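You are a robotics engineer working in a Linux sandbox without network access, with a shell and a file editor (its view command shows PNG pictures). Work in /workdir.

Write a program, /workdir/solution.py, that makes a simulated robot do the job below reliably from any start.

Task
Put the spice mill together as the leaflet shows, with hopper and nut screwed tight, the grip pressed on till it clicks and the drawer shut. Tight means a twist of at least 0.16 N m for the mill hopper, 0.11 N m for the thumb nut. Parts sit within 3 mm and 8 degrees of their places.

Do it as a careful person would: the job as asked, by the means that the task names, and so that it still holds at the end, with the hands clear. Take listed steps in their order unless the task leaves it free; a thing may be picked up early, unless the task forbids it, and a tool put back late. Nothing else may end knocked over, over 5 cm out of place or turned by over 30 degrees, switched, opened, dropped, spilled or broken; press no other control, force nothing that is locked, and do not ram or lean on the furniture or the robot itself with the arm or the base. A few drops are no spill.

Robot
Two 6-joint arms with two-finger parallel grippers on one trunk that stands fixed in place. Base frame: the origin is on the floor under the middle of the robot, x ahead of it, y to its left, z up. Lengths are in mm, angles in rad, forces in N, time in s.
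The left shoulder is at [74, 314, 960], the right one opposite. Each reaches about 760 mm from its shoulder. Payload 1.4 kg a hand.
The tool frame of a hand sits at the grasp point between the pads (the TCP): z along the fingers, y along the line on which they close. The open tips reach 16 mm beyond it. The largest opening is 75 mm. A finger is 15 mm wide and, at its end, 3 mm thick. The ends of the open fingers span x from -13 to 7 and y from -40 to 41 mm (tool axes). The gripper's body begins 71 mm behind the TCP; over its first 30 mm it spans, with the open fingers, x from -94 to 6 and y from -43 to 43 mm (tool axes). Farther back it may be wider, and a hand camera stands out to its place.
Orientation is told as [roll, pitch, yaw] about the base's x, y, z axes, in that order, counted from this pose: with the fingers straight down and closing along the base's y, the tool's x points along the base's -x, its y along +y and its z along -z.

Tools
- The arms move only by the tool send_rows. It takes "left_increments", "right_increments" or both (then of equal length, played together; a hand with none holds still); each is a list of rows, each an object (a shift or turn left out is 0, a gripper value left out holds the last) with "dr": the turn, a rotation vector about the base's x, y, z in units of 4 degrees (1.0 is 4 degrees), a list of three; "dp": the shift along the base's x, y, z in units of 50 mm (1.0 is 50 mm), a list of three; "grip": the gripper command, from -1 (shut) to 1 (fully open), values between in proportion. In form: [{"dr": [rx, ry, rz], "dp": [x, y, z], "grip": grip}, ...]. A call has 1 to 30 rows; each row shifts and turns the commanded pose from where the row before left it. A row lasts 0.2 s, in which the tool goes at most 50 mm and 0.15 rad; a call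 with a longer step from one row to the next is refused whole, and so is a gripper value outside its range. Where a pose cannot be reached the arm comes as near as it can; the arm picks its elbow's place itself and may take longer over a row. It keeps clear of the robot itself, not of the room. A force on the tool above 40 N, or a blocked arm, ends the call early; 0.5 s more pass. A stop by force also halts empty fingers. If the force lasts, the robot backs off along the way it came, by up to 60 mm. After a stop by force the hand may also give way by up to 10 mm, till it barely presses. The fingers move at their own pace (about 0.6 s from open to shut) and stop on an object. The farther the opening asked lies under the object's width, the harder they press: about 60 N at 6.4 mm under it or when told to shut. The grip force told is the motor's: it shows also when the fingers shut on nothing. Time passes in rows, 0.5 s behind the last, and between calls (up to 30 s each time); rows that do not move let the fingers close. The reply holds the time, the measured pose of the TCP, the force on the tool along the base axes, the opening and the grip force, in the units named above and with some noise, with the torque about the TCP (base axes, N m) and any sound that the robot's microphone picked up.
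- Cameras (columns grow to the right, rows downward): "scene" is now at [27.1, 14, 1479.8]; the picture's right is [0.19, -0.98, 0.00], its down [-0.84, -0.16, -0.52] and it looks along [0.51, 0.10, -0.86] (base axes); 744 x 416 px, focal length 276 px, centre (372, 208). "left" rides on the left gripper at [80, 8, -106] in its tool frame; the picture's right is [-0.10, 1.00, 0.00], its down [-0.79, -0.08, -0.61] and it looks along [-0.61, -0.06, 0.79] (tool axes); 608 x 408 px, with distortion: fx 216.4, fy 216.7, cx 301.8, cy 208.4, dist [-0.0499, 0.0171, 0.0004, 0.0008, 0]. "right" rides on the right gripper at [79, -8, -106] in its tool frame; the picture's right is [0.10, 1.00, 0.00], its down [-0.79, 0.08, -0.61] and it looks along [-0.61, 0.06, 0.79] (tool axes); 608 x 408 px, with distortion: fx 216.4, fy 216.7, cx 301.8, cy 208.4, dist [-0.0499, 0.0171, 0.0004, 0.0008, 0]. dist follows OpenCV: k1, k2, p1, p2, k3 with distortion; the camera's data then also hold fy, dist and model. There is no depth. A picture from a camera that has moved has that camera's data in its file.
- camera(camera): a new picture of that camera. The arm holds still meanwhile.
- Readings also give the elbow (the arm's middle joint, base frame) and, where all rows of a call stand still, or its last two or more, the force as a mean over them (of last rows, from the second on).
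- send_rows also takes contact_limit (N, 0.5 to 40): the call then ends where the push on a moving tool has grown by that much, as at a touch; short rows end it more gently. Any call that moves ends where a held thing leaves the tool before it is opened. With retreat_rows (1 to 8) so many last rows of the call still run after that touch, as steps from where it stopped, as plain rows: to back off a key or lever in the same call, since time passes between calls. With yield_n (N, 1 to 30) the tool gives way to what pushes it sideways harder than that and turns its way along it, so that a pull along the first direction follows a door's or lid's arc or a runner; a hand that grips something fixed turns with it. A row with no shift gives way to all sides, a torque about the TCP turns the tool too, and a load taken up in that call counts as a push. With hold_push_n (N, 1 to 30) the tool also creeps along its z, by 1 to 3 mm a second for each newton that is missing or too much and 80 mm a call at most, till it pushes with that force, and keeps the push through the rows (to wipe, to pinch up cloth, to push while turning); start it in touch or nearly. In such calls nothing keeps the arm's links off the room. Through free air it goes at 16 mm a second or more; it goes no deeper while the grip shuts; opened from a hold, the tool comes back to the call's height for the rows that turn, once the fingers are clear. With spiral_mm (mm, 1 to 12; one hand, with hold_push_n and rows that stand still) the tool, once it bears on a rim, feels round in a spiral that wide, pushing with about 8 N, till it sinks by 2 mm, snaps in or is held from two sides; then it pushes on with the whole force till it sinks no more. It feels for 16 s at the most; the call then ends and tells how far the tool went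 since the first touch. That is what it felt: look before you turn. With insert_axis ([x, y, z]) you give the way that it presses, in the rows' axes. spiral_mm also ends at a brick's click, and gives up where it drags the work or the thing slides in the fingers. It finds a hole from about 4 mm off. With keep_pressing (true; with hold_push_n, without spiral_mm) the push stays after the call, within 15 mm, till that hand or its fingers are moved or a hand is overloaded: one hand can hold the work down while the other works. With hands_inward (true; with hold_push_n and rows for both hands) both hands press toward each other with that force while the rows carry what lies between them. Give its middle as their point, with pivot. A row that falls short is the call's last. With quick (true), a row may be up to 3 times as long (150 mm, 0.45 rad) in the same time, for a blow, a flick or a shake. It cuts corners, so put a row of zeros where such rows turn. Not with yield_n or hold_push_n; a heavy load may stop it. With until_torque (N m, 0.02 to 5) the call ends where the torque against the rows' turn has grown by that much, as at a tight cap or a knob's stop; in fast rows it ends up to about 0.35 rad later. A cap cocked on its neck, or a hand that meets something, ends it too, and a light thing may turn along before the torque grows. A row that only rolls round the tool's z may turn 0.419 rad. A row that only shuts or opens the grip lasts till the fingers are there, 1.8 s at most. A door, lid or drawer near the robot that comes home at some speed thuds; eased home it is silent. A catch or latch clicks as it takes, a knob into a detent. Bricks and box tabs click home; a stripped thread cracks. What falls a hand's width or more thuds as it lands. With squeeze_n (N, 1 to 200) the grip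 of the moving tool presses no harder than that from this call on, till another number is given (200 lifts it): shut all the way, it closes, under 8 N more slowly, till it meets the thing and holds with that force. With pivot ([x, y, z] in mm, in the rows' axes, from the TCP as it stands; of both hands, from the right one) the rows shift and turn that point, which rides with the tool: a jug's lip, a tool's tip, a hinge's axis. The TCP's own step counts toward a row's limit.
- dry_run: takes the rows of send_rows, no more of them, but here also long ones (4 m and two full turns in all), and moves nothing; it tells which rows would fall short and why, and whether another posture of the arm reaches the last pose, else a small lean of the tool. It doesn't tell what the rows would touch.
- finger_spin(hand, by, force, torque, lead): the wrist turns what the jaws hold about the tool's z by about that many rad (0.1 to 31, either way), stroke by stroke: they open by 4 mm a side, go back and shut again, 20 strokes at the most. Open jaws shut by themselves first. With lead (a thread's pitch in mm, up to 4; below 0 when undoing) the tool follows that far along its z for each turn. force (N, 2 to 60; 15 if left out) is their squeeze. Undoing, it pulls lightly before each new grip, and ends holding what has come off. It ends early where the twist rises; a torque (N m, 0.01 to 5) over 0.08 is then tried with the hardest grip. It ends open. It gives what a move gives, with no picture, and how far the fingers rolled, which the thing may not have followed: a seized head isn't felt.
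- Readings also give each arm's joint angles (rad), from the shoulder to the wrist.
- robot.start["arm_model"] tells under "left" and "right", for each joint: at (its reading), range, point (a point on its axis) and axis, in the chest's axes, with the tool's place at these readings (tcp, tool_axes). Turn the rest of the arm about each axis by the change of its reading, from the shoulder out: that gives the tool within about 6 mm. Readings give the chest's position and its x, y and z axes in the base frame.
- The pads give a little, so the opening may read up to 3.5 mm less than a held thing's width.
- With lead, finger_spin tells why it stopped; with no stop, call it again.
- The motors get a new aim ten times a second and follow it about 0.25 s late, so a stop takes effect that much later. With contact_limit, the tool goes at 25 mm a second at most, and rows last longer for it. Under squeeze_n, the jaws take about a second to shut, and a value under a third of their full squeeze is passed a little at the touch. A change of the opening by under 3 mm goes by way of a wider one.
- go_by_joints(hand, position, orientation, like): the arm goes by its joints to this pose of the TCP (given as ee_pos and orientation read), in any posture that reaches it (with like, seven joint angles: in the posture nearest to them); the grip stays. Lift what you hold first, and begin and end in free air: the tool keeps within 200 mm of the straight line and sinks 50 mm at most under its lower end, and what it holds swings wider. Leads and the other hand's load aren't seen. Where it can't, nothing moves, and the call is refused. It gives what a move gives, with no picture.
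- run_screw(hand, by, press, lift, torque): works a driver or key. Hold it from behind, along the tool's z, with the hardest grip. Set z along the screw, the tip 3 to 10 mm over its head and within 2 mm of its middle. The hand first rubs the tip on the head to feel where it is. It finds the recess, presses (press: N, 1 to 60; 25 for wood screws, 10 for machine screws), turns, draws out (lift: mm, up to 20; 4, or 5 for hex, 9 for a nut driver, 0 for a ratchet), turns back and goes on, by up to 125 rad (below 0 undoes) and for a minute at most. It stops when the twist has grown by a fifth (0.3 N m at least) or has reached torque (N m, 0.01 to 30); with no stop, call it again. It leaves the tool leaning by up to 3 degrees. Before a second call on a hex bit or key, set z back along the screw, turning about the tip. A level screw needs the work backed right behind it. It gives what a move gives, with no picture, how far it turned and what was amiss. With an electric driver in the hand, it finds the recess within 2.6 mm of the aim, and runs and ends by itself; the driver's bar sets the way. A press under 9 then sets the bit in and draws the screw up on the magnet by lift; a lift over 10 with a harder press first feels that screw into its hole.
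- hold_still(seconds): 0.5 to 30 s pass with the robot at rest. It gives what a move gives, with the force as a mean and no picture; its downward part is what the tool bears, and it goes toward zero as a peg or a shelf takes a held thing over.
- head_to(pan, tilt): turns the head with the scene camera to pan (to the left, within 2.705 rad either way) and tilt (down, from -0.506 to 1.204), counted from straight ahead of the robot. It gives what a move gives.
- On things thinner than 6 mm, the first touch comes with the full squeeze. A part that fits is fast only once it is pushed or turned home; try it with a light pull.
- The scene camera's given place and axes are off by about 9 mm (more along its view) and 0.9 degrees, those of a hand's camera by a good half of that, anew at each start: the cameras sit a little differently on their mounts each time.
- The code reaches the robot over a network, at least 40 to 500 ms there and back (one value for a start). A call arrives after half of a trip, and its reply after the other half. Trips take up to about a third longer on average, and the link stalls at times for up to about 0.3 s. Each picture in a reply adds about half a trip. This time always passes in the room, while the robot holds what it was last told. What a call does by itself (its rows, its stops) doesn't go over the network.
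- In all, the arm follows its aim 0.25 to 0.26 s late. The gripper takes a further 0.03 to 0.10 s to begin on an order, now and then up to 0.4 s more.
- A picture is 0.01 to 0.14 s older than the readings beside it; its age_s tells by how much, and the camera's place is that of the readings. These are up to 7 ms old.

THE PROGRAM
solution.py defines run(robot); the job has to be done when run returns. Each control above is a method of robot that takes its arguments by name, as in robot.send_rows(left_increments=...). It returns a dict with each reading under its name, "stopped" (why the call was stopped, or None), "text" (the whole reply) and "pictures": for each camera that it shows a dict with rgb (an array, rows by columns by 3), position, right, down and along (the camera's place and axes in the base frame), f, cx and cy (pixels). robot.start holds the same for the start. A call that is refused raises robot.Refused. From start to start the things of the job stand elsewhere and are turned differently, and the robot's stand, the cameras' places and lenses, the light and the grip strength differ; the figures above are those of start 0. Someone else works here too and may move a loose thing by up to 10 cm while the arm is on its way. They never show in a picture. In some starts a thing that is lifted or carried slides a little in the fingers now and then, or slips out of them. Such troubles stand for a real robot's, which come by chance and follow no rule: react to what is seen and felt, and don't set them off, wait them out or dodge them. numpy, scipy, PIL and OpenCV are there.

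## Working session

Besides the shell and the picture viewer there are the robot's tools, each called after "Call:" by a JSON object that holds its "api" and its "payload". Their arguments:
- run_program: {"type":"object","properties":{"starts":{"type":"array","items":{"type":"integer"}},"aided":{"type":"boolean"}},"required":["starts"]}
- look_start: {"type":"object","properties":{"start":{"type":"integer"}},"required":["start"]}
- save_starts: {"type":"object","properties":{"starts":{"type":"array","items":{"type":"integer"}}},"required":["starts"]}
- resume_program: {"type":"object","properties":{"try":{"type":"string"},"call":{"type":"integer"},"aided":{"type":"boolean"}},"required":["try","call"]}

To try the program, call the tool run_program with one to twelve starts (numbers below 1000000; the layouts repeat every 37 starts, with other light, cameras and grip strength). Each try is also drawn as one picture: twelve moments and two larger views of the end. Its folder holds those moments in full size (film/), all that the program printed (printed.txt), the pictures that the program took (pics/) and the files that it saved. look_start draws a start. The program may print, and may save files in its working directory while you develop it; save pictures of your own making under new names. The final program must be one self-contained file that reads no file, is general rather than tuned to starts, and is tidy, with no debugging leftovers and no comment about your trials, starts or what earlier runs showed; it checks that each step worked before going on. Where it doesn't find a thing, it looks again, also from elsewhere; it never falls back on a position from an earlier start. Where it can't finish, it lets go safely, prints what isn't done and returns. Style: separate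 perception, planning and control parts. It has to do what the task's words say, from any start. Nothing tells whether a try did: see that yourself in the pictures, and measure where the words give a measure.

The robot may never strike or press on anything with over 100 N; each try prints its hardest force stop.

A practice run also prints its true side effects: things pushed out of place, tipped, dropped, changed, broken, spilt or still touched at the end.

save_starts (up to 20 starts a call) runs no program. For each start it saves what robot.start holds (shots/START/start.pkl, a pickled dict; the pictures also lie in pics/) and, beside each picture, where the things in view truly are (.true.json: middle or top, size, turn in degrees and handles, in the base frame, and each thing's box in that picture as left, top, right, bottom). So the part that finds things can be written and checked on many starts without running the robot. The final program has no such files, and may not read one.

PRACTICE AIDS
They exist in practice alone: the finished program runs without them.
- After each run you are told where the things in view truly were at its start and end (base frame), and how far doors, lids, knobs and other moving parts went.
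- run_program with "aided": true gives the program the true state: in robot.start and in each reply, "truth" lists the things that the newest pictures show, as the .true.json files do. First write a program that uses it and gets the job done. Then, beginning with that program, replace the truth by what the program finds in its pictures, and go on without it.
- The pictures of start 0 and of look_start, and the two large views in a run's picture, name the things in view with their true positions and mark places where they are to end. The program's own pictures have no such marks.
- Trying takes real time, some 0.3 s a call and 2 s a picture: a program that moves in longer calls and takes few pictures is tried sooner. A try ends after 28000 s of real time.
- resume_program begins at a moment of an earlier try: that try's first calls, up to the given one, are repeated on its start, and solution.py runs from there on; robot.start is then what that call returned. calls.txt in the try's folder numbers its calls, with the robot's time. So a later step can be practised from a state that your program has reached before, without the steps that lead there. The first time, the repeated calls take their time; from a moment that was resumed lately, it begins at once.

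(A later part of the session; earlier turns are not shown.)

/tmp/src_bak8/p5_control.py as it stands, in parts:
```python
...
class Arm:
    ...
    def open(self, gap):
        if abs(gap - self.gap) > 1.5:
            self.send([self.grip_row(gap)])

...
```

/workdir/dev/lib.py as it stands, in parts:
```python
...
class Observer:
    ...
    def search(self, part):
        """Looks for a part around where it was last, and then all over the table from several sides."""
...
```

```bash
cd /workdir; grep -v '^3' runs/041_start378/log.txt | cut -c3-210 | sed -n 22,85p
```

```text
  98s c45 #16 board in scene 0.89 [0.1 0.1 0. ] -0.0
  98s c45 #16 mill in scene 0.79 [ 1.3 -0.  -2.2] -0.1
  98s c45 #16 MOVE ring burr right ASIDE hold (0, 0, 20) pitch 30>30 gap 60 cost 3.2 to [321. 122. 752.]
 136s c48 #17 close ring burr 0.75 (0.76) at [334.  43. 766.] tilt 0 |true err [-1.1  3.2  1.8] tilt 0
 140s c51 #17 picked gap 40.7 miss [ 0.3 -0.3  1.4]
 141s c52 #17 VICTIM None
 143s c54 #18 held 0.76 [0.  0.3 0.6] [0.3 0.4 0. ]; wide 0.76 [0.  0.3 0.6] [0.4 0.5 2.3] |true err [-0.3  3.9  3.7] tilt 1 own tilt 0.8
 154s c61 #19 board in scene 0.89 [ 0.2  0.  -0. ] -0.0
 154s c61 #19 mill in scene 0.79 [ 1.4 -0.  -2.2] -0.1
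 154s c61 #19 MOVE drawer right ASIDE hold (0, 86, 30) pitch 30>30 gap 22 cost 8.4 to [ 534. -262.  752.]
 161s c64 #20 close drawer 0.80 (0.71) at [ 576. -231.  773.] tilt 1 |true err [ 0.  -0.4 -1.5] tilt 0 dyaw 0.1
 166s c68 #20 picked gap 3.0 miss [ 0.9 -0.   0.4]
 169s c71 #21 held 0.80 [-0.1 -0.3  0.9] [-0.6  0.5 -0.7]; wide 0.80 [-0.  -0.3  0.8] [-0.9  0.6 -1. ] |true err [-0.3 -0.  -0.3] tilt 1 dyaw -0.2 own tilt 0.8
 179s c77 #22 board in scene 0.89 [ 0.2  0.1 -0. ] -0.0
 179s c77 #22 mill in scene 0.80 [ 1.4 -0.  -2.2] -0.1
 179s c77 #22 MOVE drawer right mount hold (0, 10, 26) pitch 30>30 gap 74 cost 0.2 to [356.  -9. 763.]
 186s c80 #23 close drawer 0.77 (0.71) at [ 550. -234.  772.] tilt 0 |true err [-0.2  1.1 -1.7] tilt 0 dyaw 0.5
 190s c83 #23 picked gap 55.9 miss [-0.1 -0.7  0.5]
 200s c91 #24 held 0.35 [-3.8  0.4  3. ] [ 0.5 -1.5  0.1]; wide 0.72 [ -7.1  -0.7 -20.7] [ 0.6 16.4 -1.7] |true err [ 3.4  1.6 25.2] tilt 16 dyaw -0.0 own tilt 1.3
 200s c91 #24 mill 0.69 [0.6 0.3 0.1] [ 0.04  0.15 -0.4 ]
 203s c93 #24 SETBACK something is in the right hand's way
 209s c97 #25 held 0.72 [ 1.3  0.8 -0.6] [-0.3  0.4  1.4]; wide 0.72 [ 1.4  0.9 -0.6] [-0.3  0.3  1.6] |true err [1.7 2.1 1.9] tilt 1 dyaw -0.6 own tilt 0.8
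 220s c104 #26 board in scene 0.89 [ 0.2 -0.   0. ] -0.0
 220s c104 #26 mill in scene 0.80 [ 0.1 -0.2 -0.3] -0.2
 220s c104 #26 MOVE drawer right mount hold (0, 10, 26) pitch 30>30 gap 74 cost 0.1 to [356.  -9. 763.]
 228s c107 #27 close drawer 0.74 (0.72) at [370.   4. 775.] tilt 0 |true err [-0.9  2.6  1.5] tilt 0 dyaw -0.4
 232s c110 #27 picked gap 56.2 miss [-0.6 -0.   0.3]
 240s c117 #28 held 0.39 [1.3 0.4 1.4] [0.4 3.7 0.6]; wide 0.74 [  1.1   0.6 -14.9] [-0.6  4.8  0.7] |true err [ 0.6 -0.4 18.1] tilt 4 dyaw -0.7 own tilt 3.3
 240s c117 #28 mill 0.76 [2.1 0.  0.3] [-0.07  0.13  0.22]
 243s c119 #28 SETBACK something is in the right hand's way
 248s c123 #29 held 0.76 [-0.2 -0.2 -0.5] [-0.2  0.8  0.1]; wide 0.77 [-0.2 -0.2 -0.5] [-0.2  0.8  0.1] |true err [0.8 1.6 2.5] tilt 1 dyaw 0.3 own tilt 1.0
 258s c129 #30 board in scene 0.89 [ 0.1  0.1 -0. ] -0.0
 258s c129 #30 mill in scene 0.80 [ 0.2 -0.1 -0.3] -0.2
 258s c129 #30 MOVE drawer right mount hold (0, 10, 26) pitch 30>30 gap 74 cost 3.4 to [356.  -9. 763.]
 266s c132 #31 close drawer 0.73 (0.69) at [366.   3. 775.] tilt 0 |true err [-2.6  1.2  0.9] tilt 0 dyaw 0.0
 270s c135 #31 picked gap 56.2 miss [1.  0.3 0.2]
 277s c140 #32 held 0.73 [0.8 0.6 1.6] [ 0.5 -0.3 -0.4]; wide 0.73 [1.1 0.9 1.5] [ 0.4 -0.3 -0.4] |true err [0.1 1.8 2.1] tilt 0 dyaw 0.3 own tilt 0.4
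 277s c140 #32 mill 0.77 [-1.5  1.3  1.1] [ 0.11  0.08 -0.47]
 287s c144 #32 drawer out 35.3 way 9 F [-1.4, -1.3, -1.0]
 294s c150 #33 mill 0.75 [0.2 2.5 1.3] [0.03 0.03 0.57]
 294s c150 #33 knob right gap 34 p45 left 0: seen 0.66 [ -0.9 -90.7  12.9], thought out 35.3
 300s c155 #33 picked gap 16.6 miss [-0.  -1.4 -0.9]
 302s c156 #33 pushed: out 2.0 F [-7.9, -3.4, 3.0]
 311s c161 #34 board in scene 0.89 [0.1 0.1 0. ] -0.0
 311s c161 #34 mill in scene 0.79 [ 0.5 -0.  -0.3] -0.2
 311s c161 #34 MOVE ring burr right mount hold (0, 0, 20) pitch 30>30 gap 60 cost 0.5 to [508.   3. 828.]
 320s c165 #35 close ring burr 0.74 (0.75) at [322. 124. 767.] tilt 0 |true err [-0.3  3.7  3. ] tilt 0
 324s c168 #35 picked gap 41.1 miss [ 1.2 -0.4  0.1]
 330s c173 #36 held 0.73 [-0.5  0.6  1.9] [-0.2  0.1  0. ]; wide 0.73 [-0.5  0.6  1.9] [-0.2  0.1  0.1] |true err [ 2.2 -0.5  1.7] tilt 0 own tilt 0.3
 330s c173 #36 mill 0.75 [ 0.3 -1.6  1.4] [-0.04  0.27 -0.16]
 333s c175 #36   lower (0, 0): 1.7 F [-0.1, 0.1, 2.7]
 336s c178 #37 mill 0.70 [ 0.1 -1.1  1.8] [-0.19  0.35 -0.09]
 336s c178 #37 VERIFY ring burr 0.55 off [-0.3  0.9 -0.2] tilt 0.8 |true foot 76.0 (seat 76.3) tilt 0
 341s c180 #38 board in scene 0.89 [0.1 0.  0. ] -0.0
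 341s c180 #38 mill in scene 0.77 [ 0.7 -0.  -0.3] -0.2
 341s c180 #38 MOVE spindle left mount hold (0, 0, 70) pitch 30>30 gap 28 cost 0.1 to [508.   3. 820.]
 348s c184 #39 close spindle 0.65 (0.77) at [549. 165. 814.] tilt 1 |true err [ 1.9  1.4 -0.2] tilt 0
 354s c189 #39 picked gap 8.5 miss [ 0.7  0.7 -0.9]
 359s c194 #40 held 0.66 [0.4 0.6 0.9] [ 0.  -0.2 -0. ]; wide 0.66 [ 2.5  0.4 -0.2] [ 0.1  1.3 -0.4] |true err [ 1.2 -1.1  1.2] tilt 1 own tilt 0.2
 359s c194 #40 mill 0.77 [-0.6  0.2  1.8] [ 0.06  0.03 -0.05]
 365s c199 #40   lower (0, 0): -1.7 F [2.4, -1.6, 3.2]
 368s c202 #41 mill 0.75 [0.3 1.8 0.8] [0.08 0.09 0.06]
 368s c202 #41 VERIFY spindle 0.50 off [ 0.7  1.1 -0.3] tilt 0.8 |true foot 68.0 (seat 68.3) tilt 0
 373s c204 #42 board in scene 0.89 [0.1 0.1 0. ] -0.0
```

```bash
cd /workdir; grep -v '^[23]' runs/041_start395/log.txt | cut -c3-210 | grep -i "crank\|swung\|swing\|END" | tail -30; sed -n 140,481p src/p4_planning.py
```

```text
  96s c44 #15 find crank 0.67 (0.71) at [ 429. -342.  758.] tilt 38 |true err [-2.2 -1.4  0.7] tilt 38 dyaw 0.0
 528s c268 #47 MOVE crank right ASIDE hold (70.0, 0, 20) pitch -8>30 gap 26 cost 21.6 to [ 402. -174.  752.]
 544s c271 #48 close crank 0.71 (0.79) at [ 428. -342.  759.] tilt 35 |true err [-2.3 -1.1  1.9] tilt 36 dyaw 0.9
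 567s c284 #50 MOVE crank left mount hold (70.0, 0, 20) pitch 45>45 gap 26 cost 12.9 to [577.  -4. 908.]
 585s c288 #51 close crank 0.72 (0.84) at [ 433. -165.  770.] tilt 0 |true err [-3.1 -1.2  3.8] tilt 0 dyaw 0.4
 607s c304 #53 VERIFY crank 0.66 off [-1.  -1.4  0.5] tilt 5.2 |true foot 149.0 (seat 156.3) tilt 6
 607s c304 #53 crank seen 0.66 (0.73) turn 174.4 pin [-70.1   5.9 149.7] |true 173
 644s c326 #58 crank seen 0.43 (0.72) turn 173.3 pin [-69.3   8.  150.6] |true 173
1040s c535 #64 crank seen 0.58 (0.79) turn 171.9 pin [-69.8  10.2 154.4] |true 172 lean cover[-1.  1.] ollar[0. 1.] b nut[0. 2.]  grip[ 7. 71.] z 967.0
1047s c541 #65 crank seen 0.41 (0.63) turn 171.4 pin [-69.4  10.4 155.9] |true 171 lean cover[0. 1.] ollar[0. 1.] b nut[-1. -0.]  grip[11. 69.] z 938.0
1052s c542 #65 swung to 250.9
1052s c543 #66 crank seen 0.47 (0.62) turn -111.0 pin [-25.1 -65.7 155.2] |true -111 lean cover[-1. -0.] ollar[-1. -0.] b nut[-2. -0.]  grip[-67.  25.] z 937.0
1055s c544 #66 swung to -106.7
1055s c545 #67 crank seen 0.48 (0.61) turn -107.1 pin [-20.6 -67.5 154.5] |true -107 lean cover[-1. -0.] ollar[-1. -0.] b nut[-3. -0.]  grip[-70.  20.] z 937.0
1059s c547 #67 SWING right p60 from -107
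1072s c552 #68 crank seen 0.17 (0.30) turn -79.2 pin [ 12.9 -68.7 156.7] |true -107 lean cover[-1. -0.] ollar[-2. -0.] b nut[-3.  1.]  grip[-70.  22.] z 936.0
1078s c557 #69 crank seen 0.31 (0.36) turn -107.6 pin [-21.4 -66.6 154.1] |true -108 lean cover[-1. -0.] ollar[-2. -0.] b nut[-3.  1.]  grip[-69.  23.] z 936.0
1085s c558 #69 swung to -6.8
1085s c559 #70 crank seen 0.30 (0.40) turn -9.5 pin [ 68.9 -11.5 155.2] |true -10 lean cover[-1. -0.] ollar[-1. -0.] b nut[ 0. -1.]  grip[-12. -70.] z 937.0
1088s c560 #70 swung to -3.0
1088s c561 #71 crank seen 0.30 (0.40) turn -5.7 pin [ 69.4  -7.2 155.7] |true -6 lean cover[-1. -0.] ollar[-1. -0.] b nut[ 0. -1.]  grip[ -8. -70.] z 937.0
1110s c569 #72 END lean cover[-1. -0.] ollar[-1. -0.] b nut[-1. -1.]  grip[ -8. -71.] z 937.0 cpu 143 rss 270

        direct = norm((start - goal) * JOINT_LEVERS)
        routes = [(legs(ends[:1], ends[1:])[0], [goal])]
        if routes[0][0] > direct + 50:
            stops = self.stops_between(ends, gap, load)
            there, onward = legs(ends[:1], stops), legs(stops, ends[1:])
            routes.append(((there + onward).min() + 50, [stops[(there + onward).argmin()], goal]))
            if min(cost for cost, _ in routes) > direct + 300:
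                firsts, lasts = (np.argsort(costs + 2 * (1050 - self.kin.forward(stops)[:, 2, 3]).clip(0))[:12]
                                 for costs in (there, onward))
                a, b = np.array(list(itertools.product(firsts, lasts))).T
                costs = there[a] + legs(stops[a], stops[b]) + onward[b] + 100
                routes.append((costs.min(), [stops[a[costs.argmin()]], stops[b[costs.argmin()]], goal]))
        cost, postures = min(routes, key=lambda route: route[0])
        return postures if np.isfinite(cost) else None

    def stops_between(self, ends, gap, load):
        """Postures in free air to go by: above both ends, and strewn along the way."""
        above = shifted(self.kin.forward(ends), np.array([25, 50, 80, 120, 170])[:, None, None] * Z)
        chance = np.random.default_rng(0)
        strewn = ends[0] + chance.uniform(-0.2, 1.2, (600, 1)).clip(0, 1) * (ends[1] - ends[0])
        strewn += chance.random((600, 1)) * chance.normal((0, -0.4, 0, 0, 0, 0), (0.2, 0.4, 0.4, 0.4, 0.3, 0.3),
                                                          (600, 6))
        above, strewn = (q[self.kin.slack(q) > 0.04] for q in (self.kin.inverse(above).reshape(-1, 6), strewn))
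        return np.vstack([above, strewn[np.minimum(*self.clearances(strewn, gap, load)) > 15][:90]])

    def free_turn(self, frame, centre, gap, stretch=0.35):
        """The lowest and highest angle by which the tool can revolve about an upright line.  A
        stretched arm is hard to place, so an elbow that is little bent opens by `stretch` at most."""
        angles, limits = np.radians(np.arange(4, 200, 4)), []
        least_bend = min(0.95, self.kin.inverse(frame)[2] - stretch)
        for sign in (-1, 1):
            frames = revolved(frame, sign * angles, centre)
            free = np.isfinite(self.costs(frames, gap)) & (self.kin.inverse(frames)[:, 2] > least_bend)
            limits.append(sign * np.r_[0, angles][np.argmin(np.r_[free, False])])
        return limits


def viewpoints(space, point, ranges):
    """Tool poses from which the hand's camera sees a point, with range, bearing and elevation."""
    options = np.array(list(itertools.product(ranges, np.arange(-1.2, 1.3, 0.3), (0.6, 0.85, 1.1),
                                              (-0.3, 0, 0.3), (-0.2, 0, 0.2))))
    reach, bearing, elevation, aside, roll = options.T
    yaw = bearing + heading(point - space.kin.base)
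    eyes = point + reach[:, None] * np.c_[-np.cos(yaw) * np.cos(elevation),
                                          -np.sin(yaw) * np.cos(elevation), np.sin(elevation)]
    frames = tool(eyes, yaw + aside, np.pi / 2 - elevation - 0.25, roll) @ pose(-space.kin.mount[:3, 3])
    easy = space.costs(frames, 75) < 0.9
    return frames[easy], options[easy]


def lookout(space, point, reach, bearing):
    """The viewpoint nearest to this range and bearing, and how far off that it is."""
    frames, options = viewpoints(space, point, (reach, reach + 50, reach + 100))
    offness = norm((options - [reach, bearing, 1.0, 0, 0]) / [150, 1, 0.5, 0.6, 0.4], axis=1)
    for index in np.argsort(offness):
        eye = apply(frames[index], space.kin.mount[:3, 3])
        line = eye + np.linspace(0, 0.75, 30)[:, None] * (point - eye)
        if all(shape.distance(apply(inv(frame), line), 20).min() > 15
               for shape, frame in space.things if shape in (CASE, LEAFLET)):
            return offness[index], frames[index]
    return np.inf, None


def calibration_views(space, point, count):
    """Viewpoints that together tell most about the errors of the arm's joints."""
    frames, options = viewpoints(space, point, (230, 290, 350))
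    q, slopes = space.kin.inverse(frames), []
    for nudge in np.diag(Kinematics.SPREAD[:7]):
        offsets = nudge[:6] + nudge[6] * np.sin(q[:, 1:2]) * np.eye(6)[1]
        motion = space.kin.forward(q + offsets) @ np.linalg.inv(frames)
        slopes.append(np.c_[apply(motion, point[None])[:, 0] - point,
                            Rotation.from_matrix(motion[:, :3, :3]).as_rotvec() / 0.005])
    slopes += [np.tile(row, (len(q), 1)) for row in np.diag([10, 10, 0, 0, 0, 4])[[0, 1, 5]]]
    slopes = np.stack(slopes, -1)
    gains = slopes.swapaxes(1, 2) @ slopes
    chosen = [norm((options - [290, 0, 0.85, 0, 0]) / [200, 1, 1, 1, 1], axis=1).argmin()]
    while len(chosen) < count:
        chosen.append(np.linalg.slogdet(np.eye(10) + gains[chosen].sum(0) + gains)[1].argmax())
    return frames[chosen[:1] + sorted(chosen[1:], key=lambda index: q[index, 5])]


@dataclass(eq=False)
class Grasp:
    """The tool's pose in a part's frame, and how far the fingers open for it."""
    hold: Hold
    pitch: float
    gap: float
    frame: np.ndarray


@dataclass
class Move:
    """One arm takes a part from one pose to another; `mounts` if that is its way into the mill."""
    part: Part
    arm: str
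    grasp: Grasp
    start: np.ndarray
    end: np.ndarray
    mounts: bool
    cost: float


def grasps_of(part, spare, holds=None):
    found = []
    for hold in holds or part.holds:
        gap = min(75.0, hold.width + 2 * spare)
        balls = hand_balls(gap)
        for spin, pitch in itertools.product(hold.spins, TURNS):
            frame = pose(hold.point, about(0, hold.roll)) @ tool(0 * Z, spin, pitch) @ pose(-hold.depth * Z)
            if (part.shape.distance(apply(frame, balls[:, :3]), 60) > balls[:, 3] + 2).all():
                found.append(Grasp(hold, pitch, gap, frame))
    return found


def variants(part, frames):
    """All poses that are the same for this part, along a new last axis of the stack."""
    return frames[..., None, :, :] @ spun(TURNS if part.is_round else np.zeros(1))


def pick_costs(space, grasps, frames, lifts, slant):
    """For each grasp and each pose of a lying part: how awkward it is to take or leave it so."""
    costs = np.full((len(grasps),) + frames.shape[:-2], np.inf)
    for row, grasp in zip(costs, grasps):
        tools = frames @ grasp.frame
        pitch = np.arctan2(-tools[..., 2, 0], -tools[..., 2, 2])
        usable = (pitch > -0.8) & (pitch < 1.1) & (abs(tools[..., 2, 1]) < slant)
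        for lift in lifts:
            cost = space.costs(shifted(tools[usable], lift * Z), grasp.gap)
            row[usable] = cost if lift == lifts[0] else np.maximum(row[usable], cost)
            usable &= np.isfinite(row)
        row += 0.7 * abs(pitch - EASY_PITCH) + 2 * (pitch < -0.7) + 1.5 * abs(tools[..., 2, 1]) + grasp.hold.cost
    return costs


def run_lengths(free):
    """For each entry on a circle of turns: how many free ones lie in a row with it."""
    rolled = [[np.roll(free, way * k, -1) for k in range(free.shape[-1])] for way in (-1, 1)]
    return np.maximum(np.cumprod(rolled, 1).sum((0, 1)) - 1, 0)


def drawer_way(case, side):
    depth, aside, up, turn = DRAWER_WAY.T
    rear = pose(np.c_[-side * aside, depth - 52, drawer.seat[2, 3] + up], about(2, side * turn))
    return case @ rear @ pose(-DRAWER.high[1] * Y)


def drawer_side(case, kin):
    """The drawer is first turned toward the line from the shoulder."""
    return np.sign(wrap(heading(case[:3, 3] - kin.base) - heading(case[:3, 1]), np.pi) + 1e-6)


def mount_costs(space, world, part, grasps):
    """For each grasp: how awkward it is to mount the part with it, and the part's pose for that."""
    if part is drawer:
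        way = drawer_way(world.case, drawer_side(world.case, space.kin))
        ends, ways = way[:1], np.array([[shifted(way[0], HOVER * Z), way[0], way[4], way[6]]])
    else:
        seat = world.case @ world.seat(part)
        ends = seat @ spun(TURNS)
        ways = shifted(ends[:, None], np.array([0, part.entry / 2, part.entry + 30])[:, None] * Z)
    costs = np.array([np.full(len(ways), np.inf) if abs(grasp.pitch) > 1.4 or grasp.hold.roll
                      else space.costs(ways @ grasp.frame, grasp.gap).max(1) for grasp in grasps])
    if part.thread or part is crank:
        room = run_lengths(np.isfinite(costs))
        costs += np.where(room > 3, 16 / np.maximum(room, 1), np.inf)
    if part is crank:
        costs[:, TURNS != 0] = np.inf
    if part is grip:
        costs += 0.8 * abs(np.sin(TURNS))
    if part is drawer:
        costs += [[0.8 * np.isinf(space.costs(way[7:] @ grasp.frame, grasp.gap)).sum()] for grasp in grasps]
    costs += np.array([[1.2 * abs(grasp.pitch - EASY_PITCH) + 3 * (grasp.pitch > 1.1)
                        + grasp.hold.cost * (1 + grasp.hold.cost)] for grasp in grasps])
    return costs.min(1), ends[costs.argmin(1)]


def rest_poses(world, part, rolls, avoid=()):
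    """Poses on free spots of the board in which a part can be put down."""
    spots = apply(world.board, np.mgrid[-135:140:45, -280:290:40, 0:1].reshape(3, -1).T)
    rotations = np.concatenate([about(2, np.zeros(1) if part.is_round and roll in (0, HEAD) else TURNS)
                                @ about(0, roll) for roll in rolls])
    shape = part.shape
    offsets = -(rotations @ shape.middle) * [1, 1, 0]
    offsets[:, 2] = -(rotations[:, 2] @ shape.corners.T).min(1)
    frames = pose(spots[:, None] + offsets, rotations).reshape(-1, 4, 4)
    points = apply(frames, shape.skin(15))
    free = (abs(apply(inv(world.board), points)[..., :2]) < BOARD.high[:2] - 12).all((1, 2))
    for other, frame in world.things(part) + list(avoid):
        gaps = other.distance(apply(inv(frame), points[free].reshape(-1, 3)), 30)
        free[free] = gaps.reshape(-1, points.shape[1]).min(1) > 24
    if part is not drawer and drawer not in world.mounted:
        free &= ~world.in_lane(shape, frames)
    frames = frames[free]
    return frames[np.random.default_rng(0).permutation(len(frames))[:500]]


def canonical(part, frame):
    """A round part's pose, spun so that its x is level."""
    return frame @ spun(np.arctan2(-frame[2, 0], frame[2, 1])) if part.is_round else frame


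def on_floor(part, fit):
    """A loose part's pose, raised by as much as it seems to be sunk in what it lies on."""
    lowest = apply(fit.frame, part.shape.corners)[:, 2].min()
    return shifted(fit.frame, max(0, (fit.floor or lowest) - lowest) * Z)


def rest_rolls(part, frame):
    """How a part may be put down on its way from this pose to an upright one."""
    tilt, rolls = angle_between(frame[:3, 2], Z), [] if part is spindle else [0]
    if tilt > 1:
        rolls.append(np.sign(frame[2, 1]) * SIDE if part is crank else part.rolls[0])
    if tilt > 2.2:
        rolls.append(SIDE + 0.2 if part.is_round else HEAD)
    return rolls


def plan_move(spaces, world, part, lift, mount_spaces=None, avoid=(), spare=9.0):
    """The first move on the easiest way to mount a part, putting it down in between if need be.
    Without `mount_spaces` the part is only to be set aside, clear of `avoid`."""
    grasps = grasps_of(part, spare)
    starts = variants(part, canonical(part, on_floor(part, world.loose[part])))
    picks = {arm: pick_costs(space, grasps, starts, (0, 15, lift), 0.75) for arm, space in spaces.items()}
    goals = {arm: mount_costs(space, world, part, grasps) for arm, space in (mount_spaces or {}).items()}

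    def best(onward, mounts):
        moves = []
        for arm, (costs, ends) in onward.items():
            totals = picks[arm].min(1) + costs
            index = totals.argmin()
            moves.append(Move(part, arm, grasps[index], starts[picks[arm][index].argmin()],
                              ends[index], mounts, totals[index]))
        return moves

    moves = best(goals, True)
    if min((move.cost for move in moves), default=np.inf) > REGRASP_COST + 2.5:
        rolls = rest_rolls(part, starts[0])
        rests = variants(part, rest_poses(world, part, rolls, avoid)) if rolls else []
        if len(rests):
            moves += best(via_rests(spaces, grasps, rests, goals, starts[0]), False)
    move = min(moves, key=lambda move: move.cost, default=None)
    return move if move and np.isfinite(move.cost) else None


def via_rests(spaces, grasps, rests, goals, start):
    """For each arm and grasp: the cost of going on by way of a rest, and the part's pose there."""
    tables = {arm: pick_costs(space, grasps, rests, (0, HOVER), 0.1) for arm, space in spaces.items()}
    least = {arm: table.min(2) for arm, table in tables.items()}
    toll = REGRASP_COST + norm(rests[:, 0, :3, 3] - start[:3, 3], axis=1) / 600
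    to_go = {arm: goals[arm][0] if arm in goals else np.full(len(grasps), np.inf) for arm in spaces}
    onward = toll if goals else toll + np.abs(rests[:, 0, 2, 2] - 1)
    for _ in range(3 if goals else 0):
        onward = toll + np.min([(least[arm] + to_go[arm][:, None]).min(0) for arm in spaces], axis=0)
        to_go = {arm: np.minimum(to_go[arm], (least[arm] + onward).min(1)) for arm in spaces}
    found = {}
    for arm, table in tables.items():
        totals = (table + onward[:, None]).reshape(len(grasps), -1)
        found[arm] = totals.min(1), rests.reshape(-1, 4, 4)[totals.argmin(1)]
    return found


def knob_pushes():
    """Ways to set the shut fingers against the end of the drawer's knob."""
    hold, balls = Hold((0, -29, 22.6), 0, 6, cost=2.5), hand_balls(0)
    for spin, pitch in itertools.product(TURNS[::2], TURNS[12:17]):
        for frame in shifted(tool(hold.point, spin, pitch) @ pose(-hold.depth * Z), -np.arange(12)[:, None] * Y):
            if (DRAWER.distance(apply(frame, balls[:, :3]), 60) > balls[:, 3]).all():
                yield Grasp(hold, pitch, 0, frame)
                break


def plan_shutting(spaces, case, out):
    """The arm and the grasp that best push the drawer in from this far out, and how far out that
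    leaves it.  While it would droop, it is better held."""
    outs = np.linspace(out, 0, 9)
    frames = case @ shifted(drawer.seat, -outs[:, None] * Y)
    frames = np.concatenate([shifted(frames[:1], HOVER * Z), frames])
    grasps = grasps_of(drawer, 8, KNOB + drawer.holds[:1]) + list(knob_pushes())
    best = (np.inf, None, None, None)
    for (arm, space), grasp in itertools.product(spaces.items(), grasps):
        costs = np.maximum.accumulate(space.costs(frames @ grasp.frame, grasp.gap))[3:]
        costs += 0.7 * abs(grasp.pitch - EASY_PITCH) + grasp.hold.cost + 4 * (outs[2:] > 0) + outs[2:] / 10
        costs += 20 * (out > 55 and not grasp.gap)
        best = min(best, (costs.min(), arm, grasp, outs[2:][costs.argmin()]), key=lambda option: option[0])
    return best[1:]


def plan_steadying(spaces, crank_frame, turner=None):
    """Which arm turns the nut, and the tool pose with which the other one straddles the end of
    the crank meanwhile.  Also gives the number of turn steps that this leaves to the first."""
    best = (0, None, None, None)
    seat = crank_frame @ inv(crank.seat) @ nut.seat @ spun(TURNS)
    turning = np.array([seat @ grasp.frame for grasp in grasps_of(nut, 6) if 0.5 < grasp.pitch < 1.1])
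    for (name, space), (helper, helper_space) in itertools.permutations(spaces.items()):
        for turn, pitch in itertools.product(TURNS[9:16], (0.6, 0.9, 1.2)) if helper != turner else ():
            frame = crank_frame @ tool([CRANK_REACH, 0, 5], np.pi + turn, pitch) @ pose(-6 * Z)
            cost = helper_space.costs(np.array([frame, frame @ pose(-HOVER * Z)]), 36).max()
            if np.isfinite(cost):
                balls = helper_space.kin.balls(helper_space.kin.inverse(frame), 24)
                beside = Space(space.kin, space.board, space.things, balls)
                room = run_lengths(np.isfinite(beside.costs(turning, 36))).max()
                best = max(best, (room - cost - abs(turn), name, frame, beside), key=lambda option: option[0])
    return best


def plan_crank_turn(spaces, world):
    """The crank's direction: as on the leaflet, or the nearest in which the arms can work."""
    ratings = {}
    for turn in sorted(TURNS[::2], key=abs):
        trial = copy.copy(world)
        trial.crank_turn = turn
        frame = world.case @ trial.seat(crank)
        mount = min(mount_costs(space, trial, crank, grasps_of(crank, 9))[0].min() for space in spaces.values())
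        beside = {arm: Space(space.kin, space.board, space.things + [(CRANK, frame)], space.other_arm)
                  for arm, space in spaces.items()}
        ratings[turn] = min(plan_steadying(beside, frame)[0] - 7, 4 - mount) if mount < np.inf else -np.inf
        if ratings[turn] > 0:
            break
    return max(ratings, key=ratings.get)


def crank_way(world):
    """The angle that takes the crank to the leaflet's direction; from far off, by the robot's side."""
    ways = -world.crank_turn + 2 * np.pi * np.array([-1, 0, 1])
    halfway = world.case @ spun(-ways / 2) @ grip.seat
    return ways[(abs(ways) + halfway[:, 0, 3] / 100).argmin()]


def plan_swing(spaces, world):
    """The arm and the grasp on the mounted grip that take the crank farthest along its way."""
    angles = np.linspace(0, crank_way(world), 17)
    frames = world.case @ spun(angles) @ world.seat(grip)
    frames = variants(grip, np.concatenate([shifted(frames[:1], HOVER * Z), frames]))
    best = (0, None, None)
    for (arm, space), grasp in itertools.product(spaces.items(), grasps_of(grip, 9)):
        if 0.2 < grasp.pitch < 1.1:
            costs = np.maximum.accumulate(space.costs(frames @ grasp.frame, grasp.gap))[2:]
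            gains = abs(angles[1:, None]) + 1.5 - costs - abs(grasp.pitch - EASY_PITCH)
            turned = replace(grasp, frame=spun(TURNS[gains.max(0).argmax()]) @ grasp.frame)
            best = max(best, (gains.max(), arm, turned), key=lambda option: option[0])
    return best[1:]
```

```bash
cd /workdir/dev; python3 cl.py 041_start378 right 82 97; echo; python3 cl.py 041_start378 right 109 122; echo; python3 cl.py 041_start378 right 135 144; cat cl.py
```

```text
82 188 [ 541.3 -258.8  778.2] q [ 1 49 82 34 24 58] off [0.5 0.3 3.7] [-0.1 -0.4 -0.5] F [0.5, -0.2, 0.6] Mz -0.01 gap 74.4 
83 190 [ 540.7 -258.   776.9] q [ 1 49 82 34 25 58] off [-0.1  1.1  2.4] [ 0.2 -0.3 -0.2] F [0.2, -0.4, 2.7] Mz -0.01 gap 55.9 
84 191 [ 539.6 -258.3  819.2] q [ 1 45 79 42 25 58] off [-2.9  0.2 -5.8] [-0.2  0.7 -0. ] F [1.5, -0.5, -1.2] Mz 0.0 gap 56.2 draw
85 193 [ 551.1 -190.6  908.3] q [ 5 39 73 45 32 46] off [-1.1 -3.3 -7.1] [-0.2  0.7 -0.3] F [4.1, -2.0, -1.5] Mz 0.03 gap 56.2 draw
86 196 [338.5 -33.3 922.7] q [ 45  16  99  46 -13 -42] off [ 0.1  0.6 -3.3] [-0.4  0.5  0.3] F [0.1, -0.5, -1.4] Mz 0.03 gap 56.2 draw
87 198 [367.9 -20.4 837.8] q [ 47  26 107  24 -19 -31] off [ 0.1 -1.8  1.5] [ 0.1  0.4 -0.4] F [-0.2, -0.7, -0.6] Mz 0.0 gap 56.2 draw
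88 199 [367.  -19.8 818.8] q [ 47  28 109  20 -19 -31] off [-0.9 -2.4  8. ] [-0.3  0.1 -0.5] F [-5.7, -3.5, 5.5] Mz -0.07 gap 56.2 draw
89 200 [367.1 -19.8 818.7] q [ 47  28 109  19 -19 -31] off [-1.6 -2.4 11.7] [-0.7 -0.4 -0.4] F [-4.5, -2.4, 6.3] Mz -0.14 gap 56.2 draw
90 200 [365.8 -19.9 817.4] q [ 47  28 109  20 -19 -31] off [-3.1 -2.8 14.1] [-0.7 -0.1 -0.2] F [-4.9, -2.6, 6.9] Mz -0.25 gap 56.2 draw
92 202 [355.1 -22.  804.9] q [ 52  25 125  -2 -28 -29] off [-13.   -6.4 -14. ] [-1.6  3.6  0.5] F [0.2, 1.7, -2.8] Mz -0.05 gap 56.2 draw
93 203 [354.3 -23.3 801.1] q [ 51  25 125  -3 -27 -29] off [-1.2 -2.5  4. ] [-0.3 -0.  -0.2] F [-0.1, -0.3, 1.0] Mz -0.03 gap 56.2 draw
94 204 [352.5 -22.8 834. ] q [ 52  20 122   5 -27 -29] off [-2.6 -3.5 -6.5] [-1.   0.2 -0.2] F [0.9, -1.0, -1.9] Mz 0.05 gap 56.2 draw
95 207 [338.6  23.8 909.3] q [ 45  11 116  12  11   5] off [-0.7 -3.3 -6.5] [-0.8  0.7 -0.4] F [1.6, 0.6, -2.0] Mz -0.07 gap 56.2 draw
96 209 [366.1 -31.  826.7] q [ 34  20 126  -2  27  34] off [-0.4 -2.5  0.7] [-0.3  0.2 -0.4] F [-1.0, 0.6, -1.3] Mz -0.06 gap 56.2 draw

109 231 [370.1 -26.1 779.9] q [ 38  33 113  11  16  34] off [2.2 0.3 2.5] [ 0.  -0.3 -0.2] F [-0.2, -0.4, 0.1] Mz -0.03 gap 74.4 
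110 232 [370.  -26.3 778.9] q [ 38  33 113  11  16  34] off [2.1 0.1 1.5] [ 0.1 -0.1 -0.2] F [-0.6, -0.5, 0.6] Mz 0.02 gap 56.2 
111 234 [368.4 -26.6 820.9] q [ 38  27 110  20  16  34] off [-1.  -1.6 -5.9] [-0.8  0.7 -0.2] F [1.4, -0.2, -0.8] Mz 0.0 gap 56.6 draw
112 236 [341.8 -45.6 823.2] q [ 43  23 114  23   4  19] off [7. 8. 3.] [ 2.2 -1.   0. ] F [-2.3, -0.7, 0.8] Mz -0.07 gap 56.6 draw
113 238 [367.4 -20.3 835.1] q [ 47  27 107  23 -19 -31] off [-0.8 -1.8 -1. ] [-0.   0.4  0. ] F [0.6, 1.0, -0.9] Mz 0.07 gap 56.6 draw
114 239 [374.2 -14.8 820.9] q [ 47  28 109  17 -19 -31] off [ 8.4  6.2 11.9] [ 1.9 -1.9 -0.2] F [-2.7, -2.7, 3.9] Mz 0.02 gap 57.0 draw
115 240 [370.8 -15.1 816. ] q [ 47  29 109  17 -19 -31] off [10.   8.4 12.3] [ 2.1 -2.8 -0.2] F [-0.2, -0.5, 1.6] Mz 0.0 gap 57.0 draw
116 240 [370.2 -16.6 812.4] q [ 47  30 109  18 -19 -31] off [7.2 7.4 8.7] [ 1.5 -2.2 -0. ] F [-2.0, -1.0, 2.7] Mz 0.01 gap 57.0 draw
118 242 [361.4 -28.8 812. ] q [ 48  27 114  15 -21 -31] off [ 0.2 -2.9 -5.9] [-0.5  0.7 -0.3] F [2.5, 2.0, -1.5] Mz 0.01 gap 56.6 draw
119 243 [360.9 -30.4 810.3] q [ 47  27 114  15 -21 -31] off [5.7 4.6 5.1] [ 1.3 -1.4 -0.3] F [-1.1, -0.8, 1.6] Mz 0.02 gap 56.6 draw
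120 244 [354.8 -38.  845.4] q [ 47  22 111  25 -21 -31] off [-1.2 -2.4 -5.4] [-0.7  0.1 -0.1] F [-0.1, 0.0, -1.2] Mz -0.04 gap 56.6 draw
121 246 [330.2 -54.4 843.4] q [ 46  23 109  34 -12 -18] off [-0.2 -1.1 -2.8] [-0.3  0.3 -0.2] F [0.7, 0.1, -1.1] Mz 0.01 gap 56.6 draw
122 248 [365.6 -31.7 824.5] q [ 37  24 116  14  19  33] off [-0.9 -0.3 -0.8] [-0.2 -0.  -0.3] F [0.6, 0.6, -0.3] Mz -0.07 gap 56.6 draw

135 270 [366.9 -26.9 778.8] q [ 39  32 114  11  16  35] off [3.1 1.  0.7] [ 0.1 -0.3 -0.3] F [0.7, -0.2, 0.3] Mz 0.03 gap 56.2 
136 272 [365.1 -28.8 820.9] q [ 39  26 111  20  16  35] off [-1.4 -3.2 -7. ] [-0.6  0.7 -0. ] F [0.1, 1.4, -1.7] Mz 0.03 gap 56.2 draw
137 274 [337.1 -44.4 829. ] q [ 42  26 107  32   7  16] off [-0.4 -0.7 -2.4] [-0.2  0.3  0.3] F [0.8, 1.1, -0.7] Mz 0.07 gap 56.2 draw
138 276 [367.8 -19.4 834.6] q [ 47  27 107  23 -19 -31] off [-1.1 -1.  -1.4] [-0.1  0.3  0.2] F [0.2, 1.1, -0.9] Mz 0.05 gap 56.2 draw
139 277 [367.2 -19.4 809.4] q [ 47  30 109  18 -19 -31] off [-1.  -0.5 -1.3] [-0.1  0.3  0.2] F [-0.5, 0.2, 0.8] Mz 0.0 gap 56.2 draw
141 278 [365.6 -16.8 794.1] q [ 47  32 110  15 -19 -32] off [-1.3 -0.3 -0.5] [0.3 0.3 0.3] F [-0.7, -1.7, -0.5] Mz 0.03 gap 56.2 draw
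142 279 [366.3 -16.9 793.7] q [ 47  32 109  16 -19 -32] off [-2.3 -1.7 -2.7] [-0.2  0.3  0.1] F [-0.7, -0.6, -0.5] Mz 0.01 gap 56.2 draw
143 284 [405.9  -7.4 793.9] q [ 45  40  96  24 -22 -39] off [-1.7 -1.2 -1.4] [-0.2  0.  -0.2] F [-1.4, -0.9, -0.4] Mz -0.03 gap 56.2 draw
144 287 [431.5  -7.2 793.4] q [ 43  43  90  26 -22 -37] off [-1.8 -1.  -2. ] [-0.6  0.1 -0.4] F [-1.4, -1.3, -1.0] Mz 0.03 gap 56.2 draw
"""cl.py run arm c0 c1 : calls"""
from lib import *
import pickle,sys
np.set_printoptions(precision=1,suppress=True,linewidth=200)
def calls(run):
    o=[]
    with open(f'/workdir/runs/{run}/calls.pkl','rb') as f:
        while True:
            try: o.append(pickle.load(f))
            except EOFError: return o
if __name__=='__main__':
    run,h,a,b=sys.argv[1:5];k=Kinematics(np.array([60.,300*SIDES[h],960]),np.eye(4))
    for c in calls(run):
        if int(a)<=c['c']<=int(b):
            d=c[h];s=step_between(d['cmd'],d['pose'],d['cmd'][:3,3])
            print(c['c'],'%.0f'%c['t'],d['pose'][:3,3],'q',np.degrees(k.inverse(d['pose'])).round().astype(int),'off',s[:3],np.degrees(s[3:]),'F',d['F'],'Mz',d['M'][2],'gap',d['gap'],(d['part'] or '')[:4])
```

```bash
cd /workdir; cat > /tmp/cs.py <<'E'
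import re,glob
rows=[]
for f in glob.glob('runs/0[34]*_start*/log.txt'):
    for l in open(f):
        m=re.search(r'crank seen ([\d.]+) \(([\d.]+)\) turn ([-\d.]+).*true (-?\d+)',l)
        if m:
            s,su,t,tr=map(float,m.groups()); rows.append((su,s,(t-tr+180)%360-180,f.split('/')[1]))
rows.sort()
for r in rows:
    if r[0]<0.56: print('%.2f %.2f %.1f %s'%r)
print(len(rows))
E
python3 /tmp/cs.py
```

```text
0.16 0.11 -59.2 036_start263
0.17 0.11 -61.3 040_start367
0.18 0.11 -61.7 040_start367
0.18 0.12 -0.3 036_start293
0.19 0.11 -60.7 036_start263
0.19 0.13 -0.7 036_start293
0.19 0.13 -0.1 033_start166
0.19 0.13 -0.1 033_start166
0.19 0.13 0.2 033_start161
0.20 0.11 -51.4 040_start343
0.20 0.13 -0.8 033_start161
0.20 0.15 -33.6 035_start222
0.21 0.12 -45.8 034_start190
0.21 0.13 -46.9 035_start236
0.21 0.13 -0.2 040_start1021
0.21 0.15 -0.3 041_start399
0.21 0.15 0.2 037_start318
0.22 0.13 -61.0 040_start1021
0.22 0.14 -1.2 033_start160
0.22 0.15 -1.1 033_start160
0.22 0.15 -0.3 033_start160
0.22 0.16 0.7 037_start318
0.23 0.15 -50.5 040_start343
0.23 0.15 -38.2 034_start190
0.23 0.15 -0.4 041_start405
0.23 0.15 0.1 036_start294
0.23 0.16 -0.5 037_start299
0.23 0.16 -0.5 037_start299
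0.24 0.09 -4.2 036_start260
0.24 0.14 -0.5 036_start294
0.24 0.16 -20.7 033_start154
0.24 0.16 0.2 033_start155
0.24 0.17 -36.0 038_start333
0.24 0.17 -15.8 033_start164
0.24 0.17 -15.5 038_start323
0.24 0.18 -38.0 038_start333
0.25 0.14 -32.3 033_start154
0.25 0.16 0.5 041_start399
0.25 0.17 0.2 033_start155
0.25 0.17 0.2 034_start205
0.25 0.18 -0.5 041_start405
0.26 0.16 0.5 034_start205
0.26 0.16 16.1 037_start317
0.27 0.09 -4.5 036_start260
0.27 0.11 15.6 034_start206
0.27 0.15 -0.1 041_start392
0.27 0.17 -32.6 035_start222
0.27 0.19 0.0 037_start308
0.28 0.20 0.4 037_start308
0.29 0.13 -61.4 035_start236
0.29 0.17 -0.1 038_start325
0.29 0.18 0.5 038_start325
0.30 0.12 -60.1 035_start232
0.30 0.16 -60.2 035_start232
0.30 0.16 0.1 041_start392
0.30 0.17 -60.3 040_start347
0.30 0.17 0.5 037_start316
0.30 0.17 27.8 041_start395
0.30 0.21 0.2 041_start403
0.32 0.16 -59.7 040_start347
0.32 0.17 0.9 037_start316
0.32 0.23 -50.7 037_start302
0.33 0.19 -0.7 038_start329
0.33 0.20 -0.2 041_start403
0.34 0.19 0.3 038_start329
0.35 0.16 7.0 034_start206
0.36 0.31 0.4 041_start395
0.37 0.23 -0.4 037_start309
0.37 0.23 -0.3 037_start309
0.38 0.15 74.8 036_start265
0.38 0.23 -0.2 036_start293
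0.38 0.23 -0.1 036_start261
0.38 0.23 0.0 038_start335
0.38 0.24 0.3 036_start261
0.38 0.24 0.9 038_start340
0.39 0.13 -0.3 035_start241
0.39 0.24 -0.7 036_start293
0.40 0.11 2.9 035_start247
0.40 0.25 -0.6 036_start293
0.40 0.30 0.3 041_start395
0.40 0.30 0.5 041_start395
0.41 0.14 -1.3 035_start241
0.42 0.12 2.8 035_start247
0.42 0.25 -0.8 036_start293
0.42 0.27 0.3 040_start1021
0.42 0.28 0.4 033_start150
0.42 0.28 0.6 037_start318
0.42 0.29 1.0 041_start405
0.43 0.11 3.0 035_start247
0.43 0.14 1.4 033_start163
0.43 0.26 0.3 038_start337
0.44 0.16 1.0 033_start163
0.44 0.26 -0.1 036_start263
0.44 0.26 0.3 038_start337
0.44 0.28 0.0 037_start314
0.44 0.28 0.5 033_start166
0.44 0.28 0.5 037_start314
0.44 0.28 0.9 033_start150
0.44 0.29 -0.1 041_start405
0.44 0.30 -0.5 037_start318
0.45 0.17 -0.5 041_start396
0.45 0.27 0.0 041_start387
0.45 0.27 8.5 033_start163
0.46 0.28 -0.6 036_start293
0.46 0.28 -0.6 040_start1021
0.46 0.28 -0.4 041_start387
0.46 0.29 0.0 041_start405
0.46 0.31 -0.3 040_start352
0.46 0.32 0.3 037_start318
0.47 0.17 0.2 041_start396
0.47 0.18 -4.1 037_start302
0.47 0.32 -0.4 040_start352
0.47 0.35 -11.3 037_start311
0.48 0.24 0.0 040_start369
0.48 0.24 0.9 037_start312
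0.48 0.28 0.3 040_start367
0.48 0.31 -0.3 034_start212
0.49 0.24 -0.1 037_start312
0.49 0.30 0.8 036_start293
0.49 0.30 0.8 041_start392
0.49 0.31 0.2 033_start152
0.49 0.32 -1.0 033_start149
0.49 0.32 -0.3 033_start155
0.49 0.32 -0.3 040_start1025
0.49 0.32 -0.2 033_start152
0.49 0.33 -0.5 034_start212
0.49 0.33 0.3 040_start1028
0.49 0.33 0.8 037_start314
0.50 0.22 -0.1 038_start338
0.50 0.29 0.2 033_start161
0.50 0.31 -0.1 033_start152
0.50 0.31 0.8 036_start294
0.50 0.33 -0.6 038_start334
0.50 0.33 -0.2 038_start325
0.50 0.33 0.1 041_start389
0.50 0.34 0.0 040_start1025
0.50 0.34 0.1 040_start1028
0.51 0.23 -0.9 040_start369
0.51 0.29 0.2 033_start160
0.51 0.29 0.5 036_start263
0.51 0.30 1.2 037_start316
0.51 0.31 -0.4 041_start373
0.51 0.32 0.3 038_start334
0.51 0.33 -0.3 038_start334
0.51 0.33 0.2 041_start392
0.51 0.35 0.0 033_start149
0.52 0.28 -0.3 034_start209
0.52 0.28 0.0 034_start209
0.52 0.30 0.0 036_start263
0.52 0.32 -0.2 033_start160
0.52 0.32 0.6 036_start294
0.52 0.33 -0.5 033_start160
0.52 0.33 0.8 037_start314
0.53 0.32 -0.2 033_start161
0.53 0.33 0.5 037_start314
0.53 0.34 -0.4 037_start313
0.53 0.34 0.8 041_start378
0.53 0.34 0.9 041_start392
0.53 0.35 -0.4 035_start258
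0.53 0.35 -0.2 041_start378
0.53 0.35 -0.1 033_start161
0.54 0.29 0.4 038_start320
0.54 0.30 0.1 038_start320
0.54 0.33 -0.1 037_start299
0.54 0.33 0.8 033_start161
0.54 0.35 1.2 038_start335
0.54 0.36 0.8 034_start206
0.54 0.37 -1.8 037_start311
0.54 0.38 0.1 034_start206
0.55 0.31 1.0 040_start367
0.55 0.32 -0.6 040_start367
0.55 0.32 0.6 040_start1021
0.55 0.34 -0.3 033_start161
0.55 0.34 0.1 033_start160
0.55 0.34 0.2 041_start392
0.55 0.35 -0.2 034_start204
0.55 0.36 0.7 037_start314
0.55 0.37 0.1 035_start258
0.55 0.38 0.0 040_start341
0.55 0.38 0.2 040_start341
0.55 0.38 1.0 037_start314
0.55 0.39 0.0 033_start152
612
```

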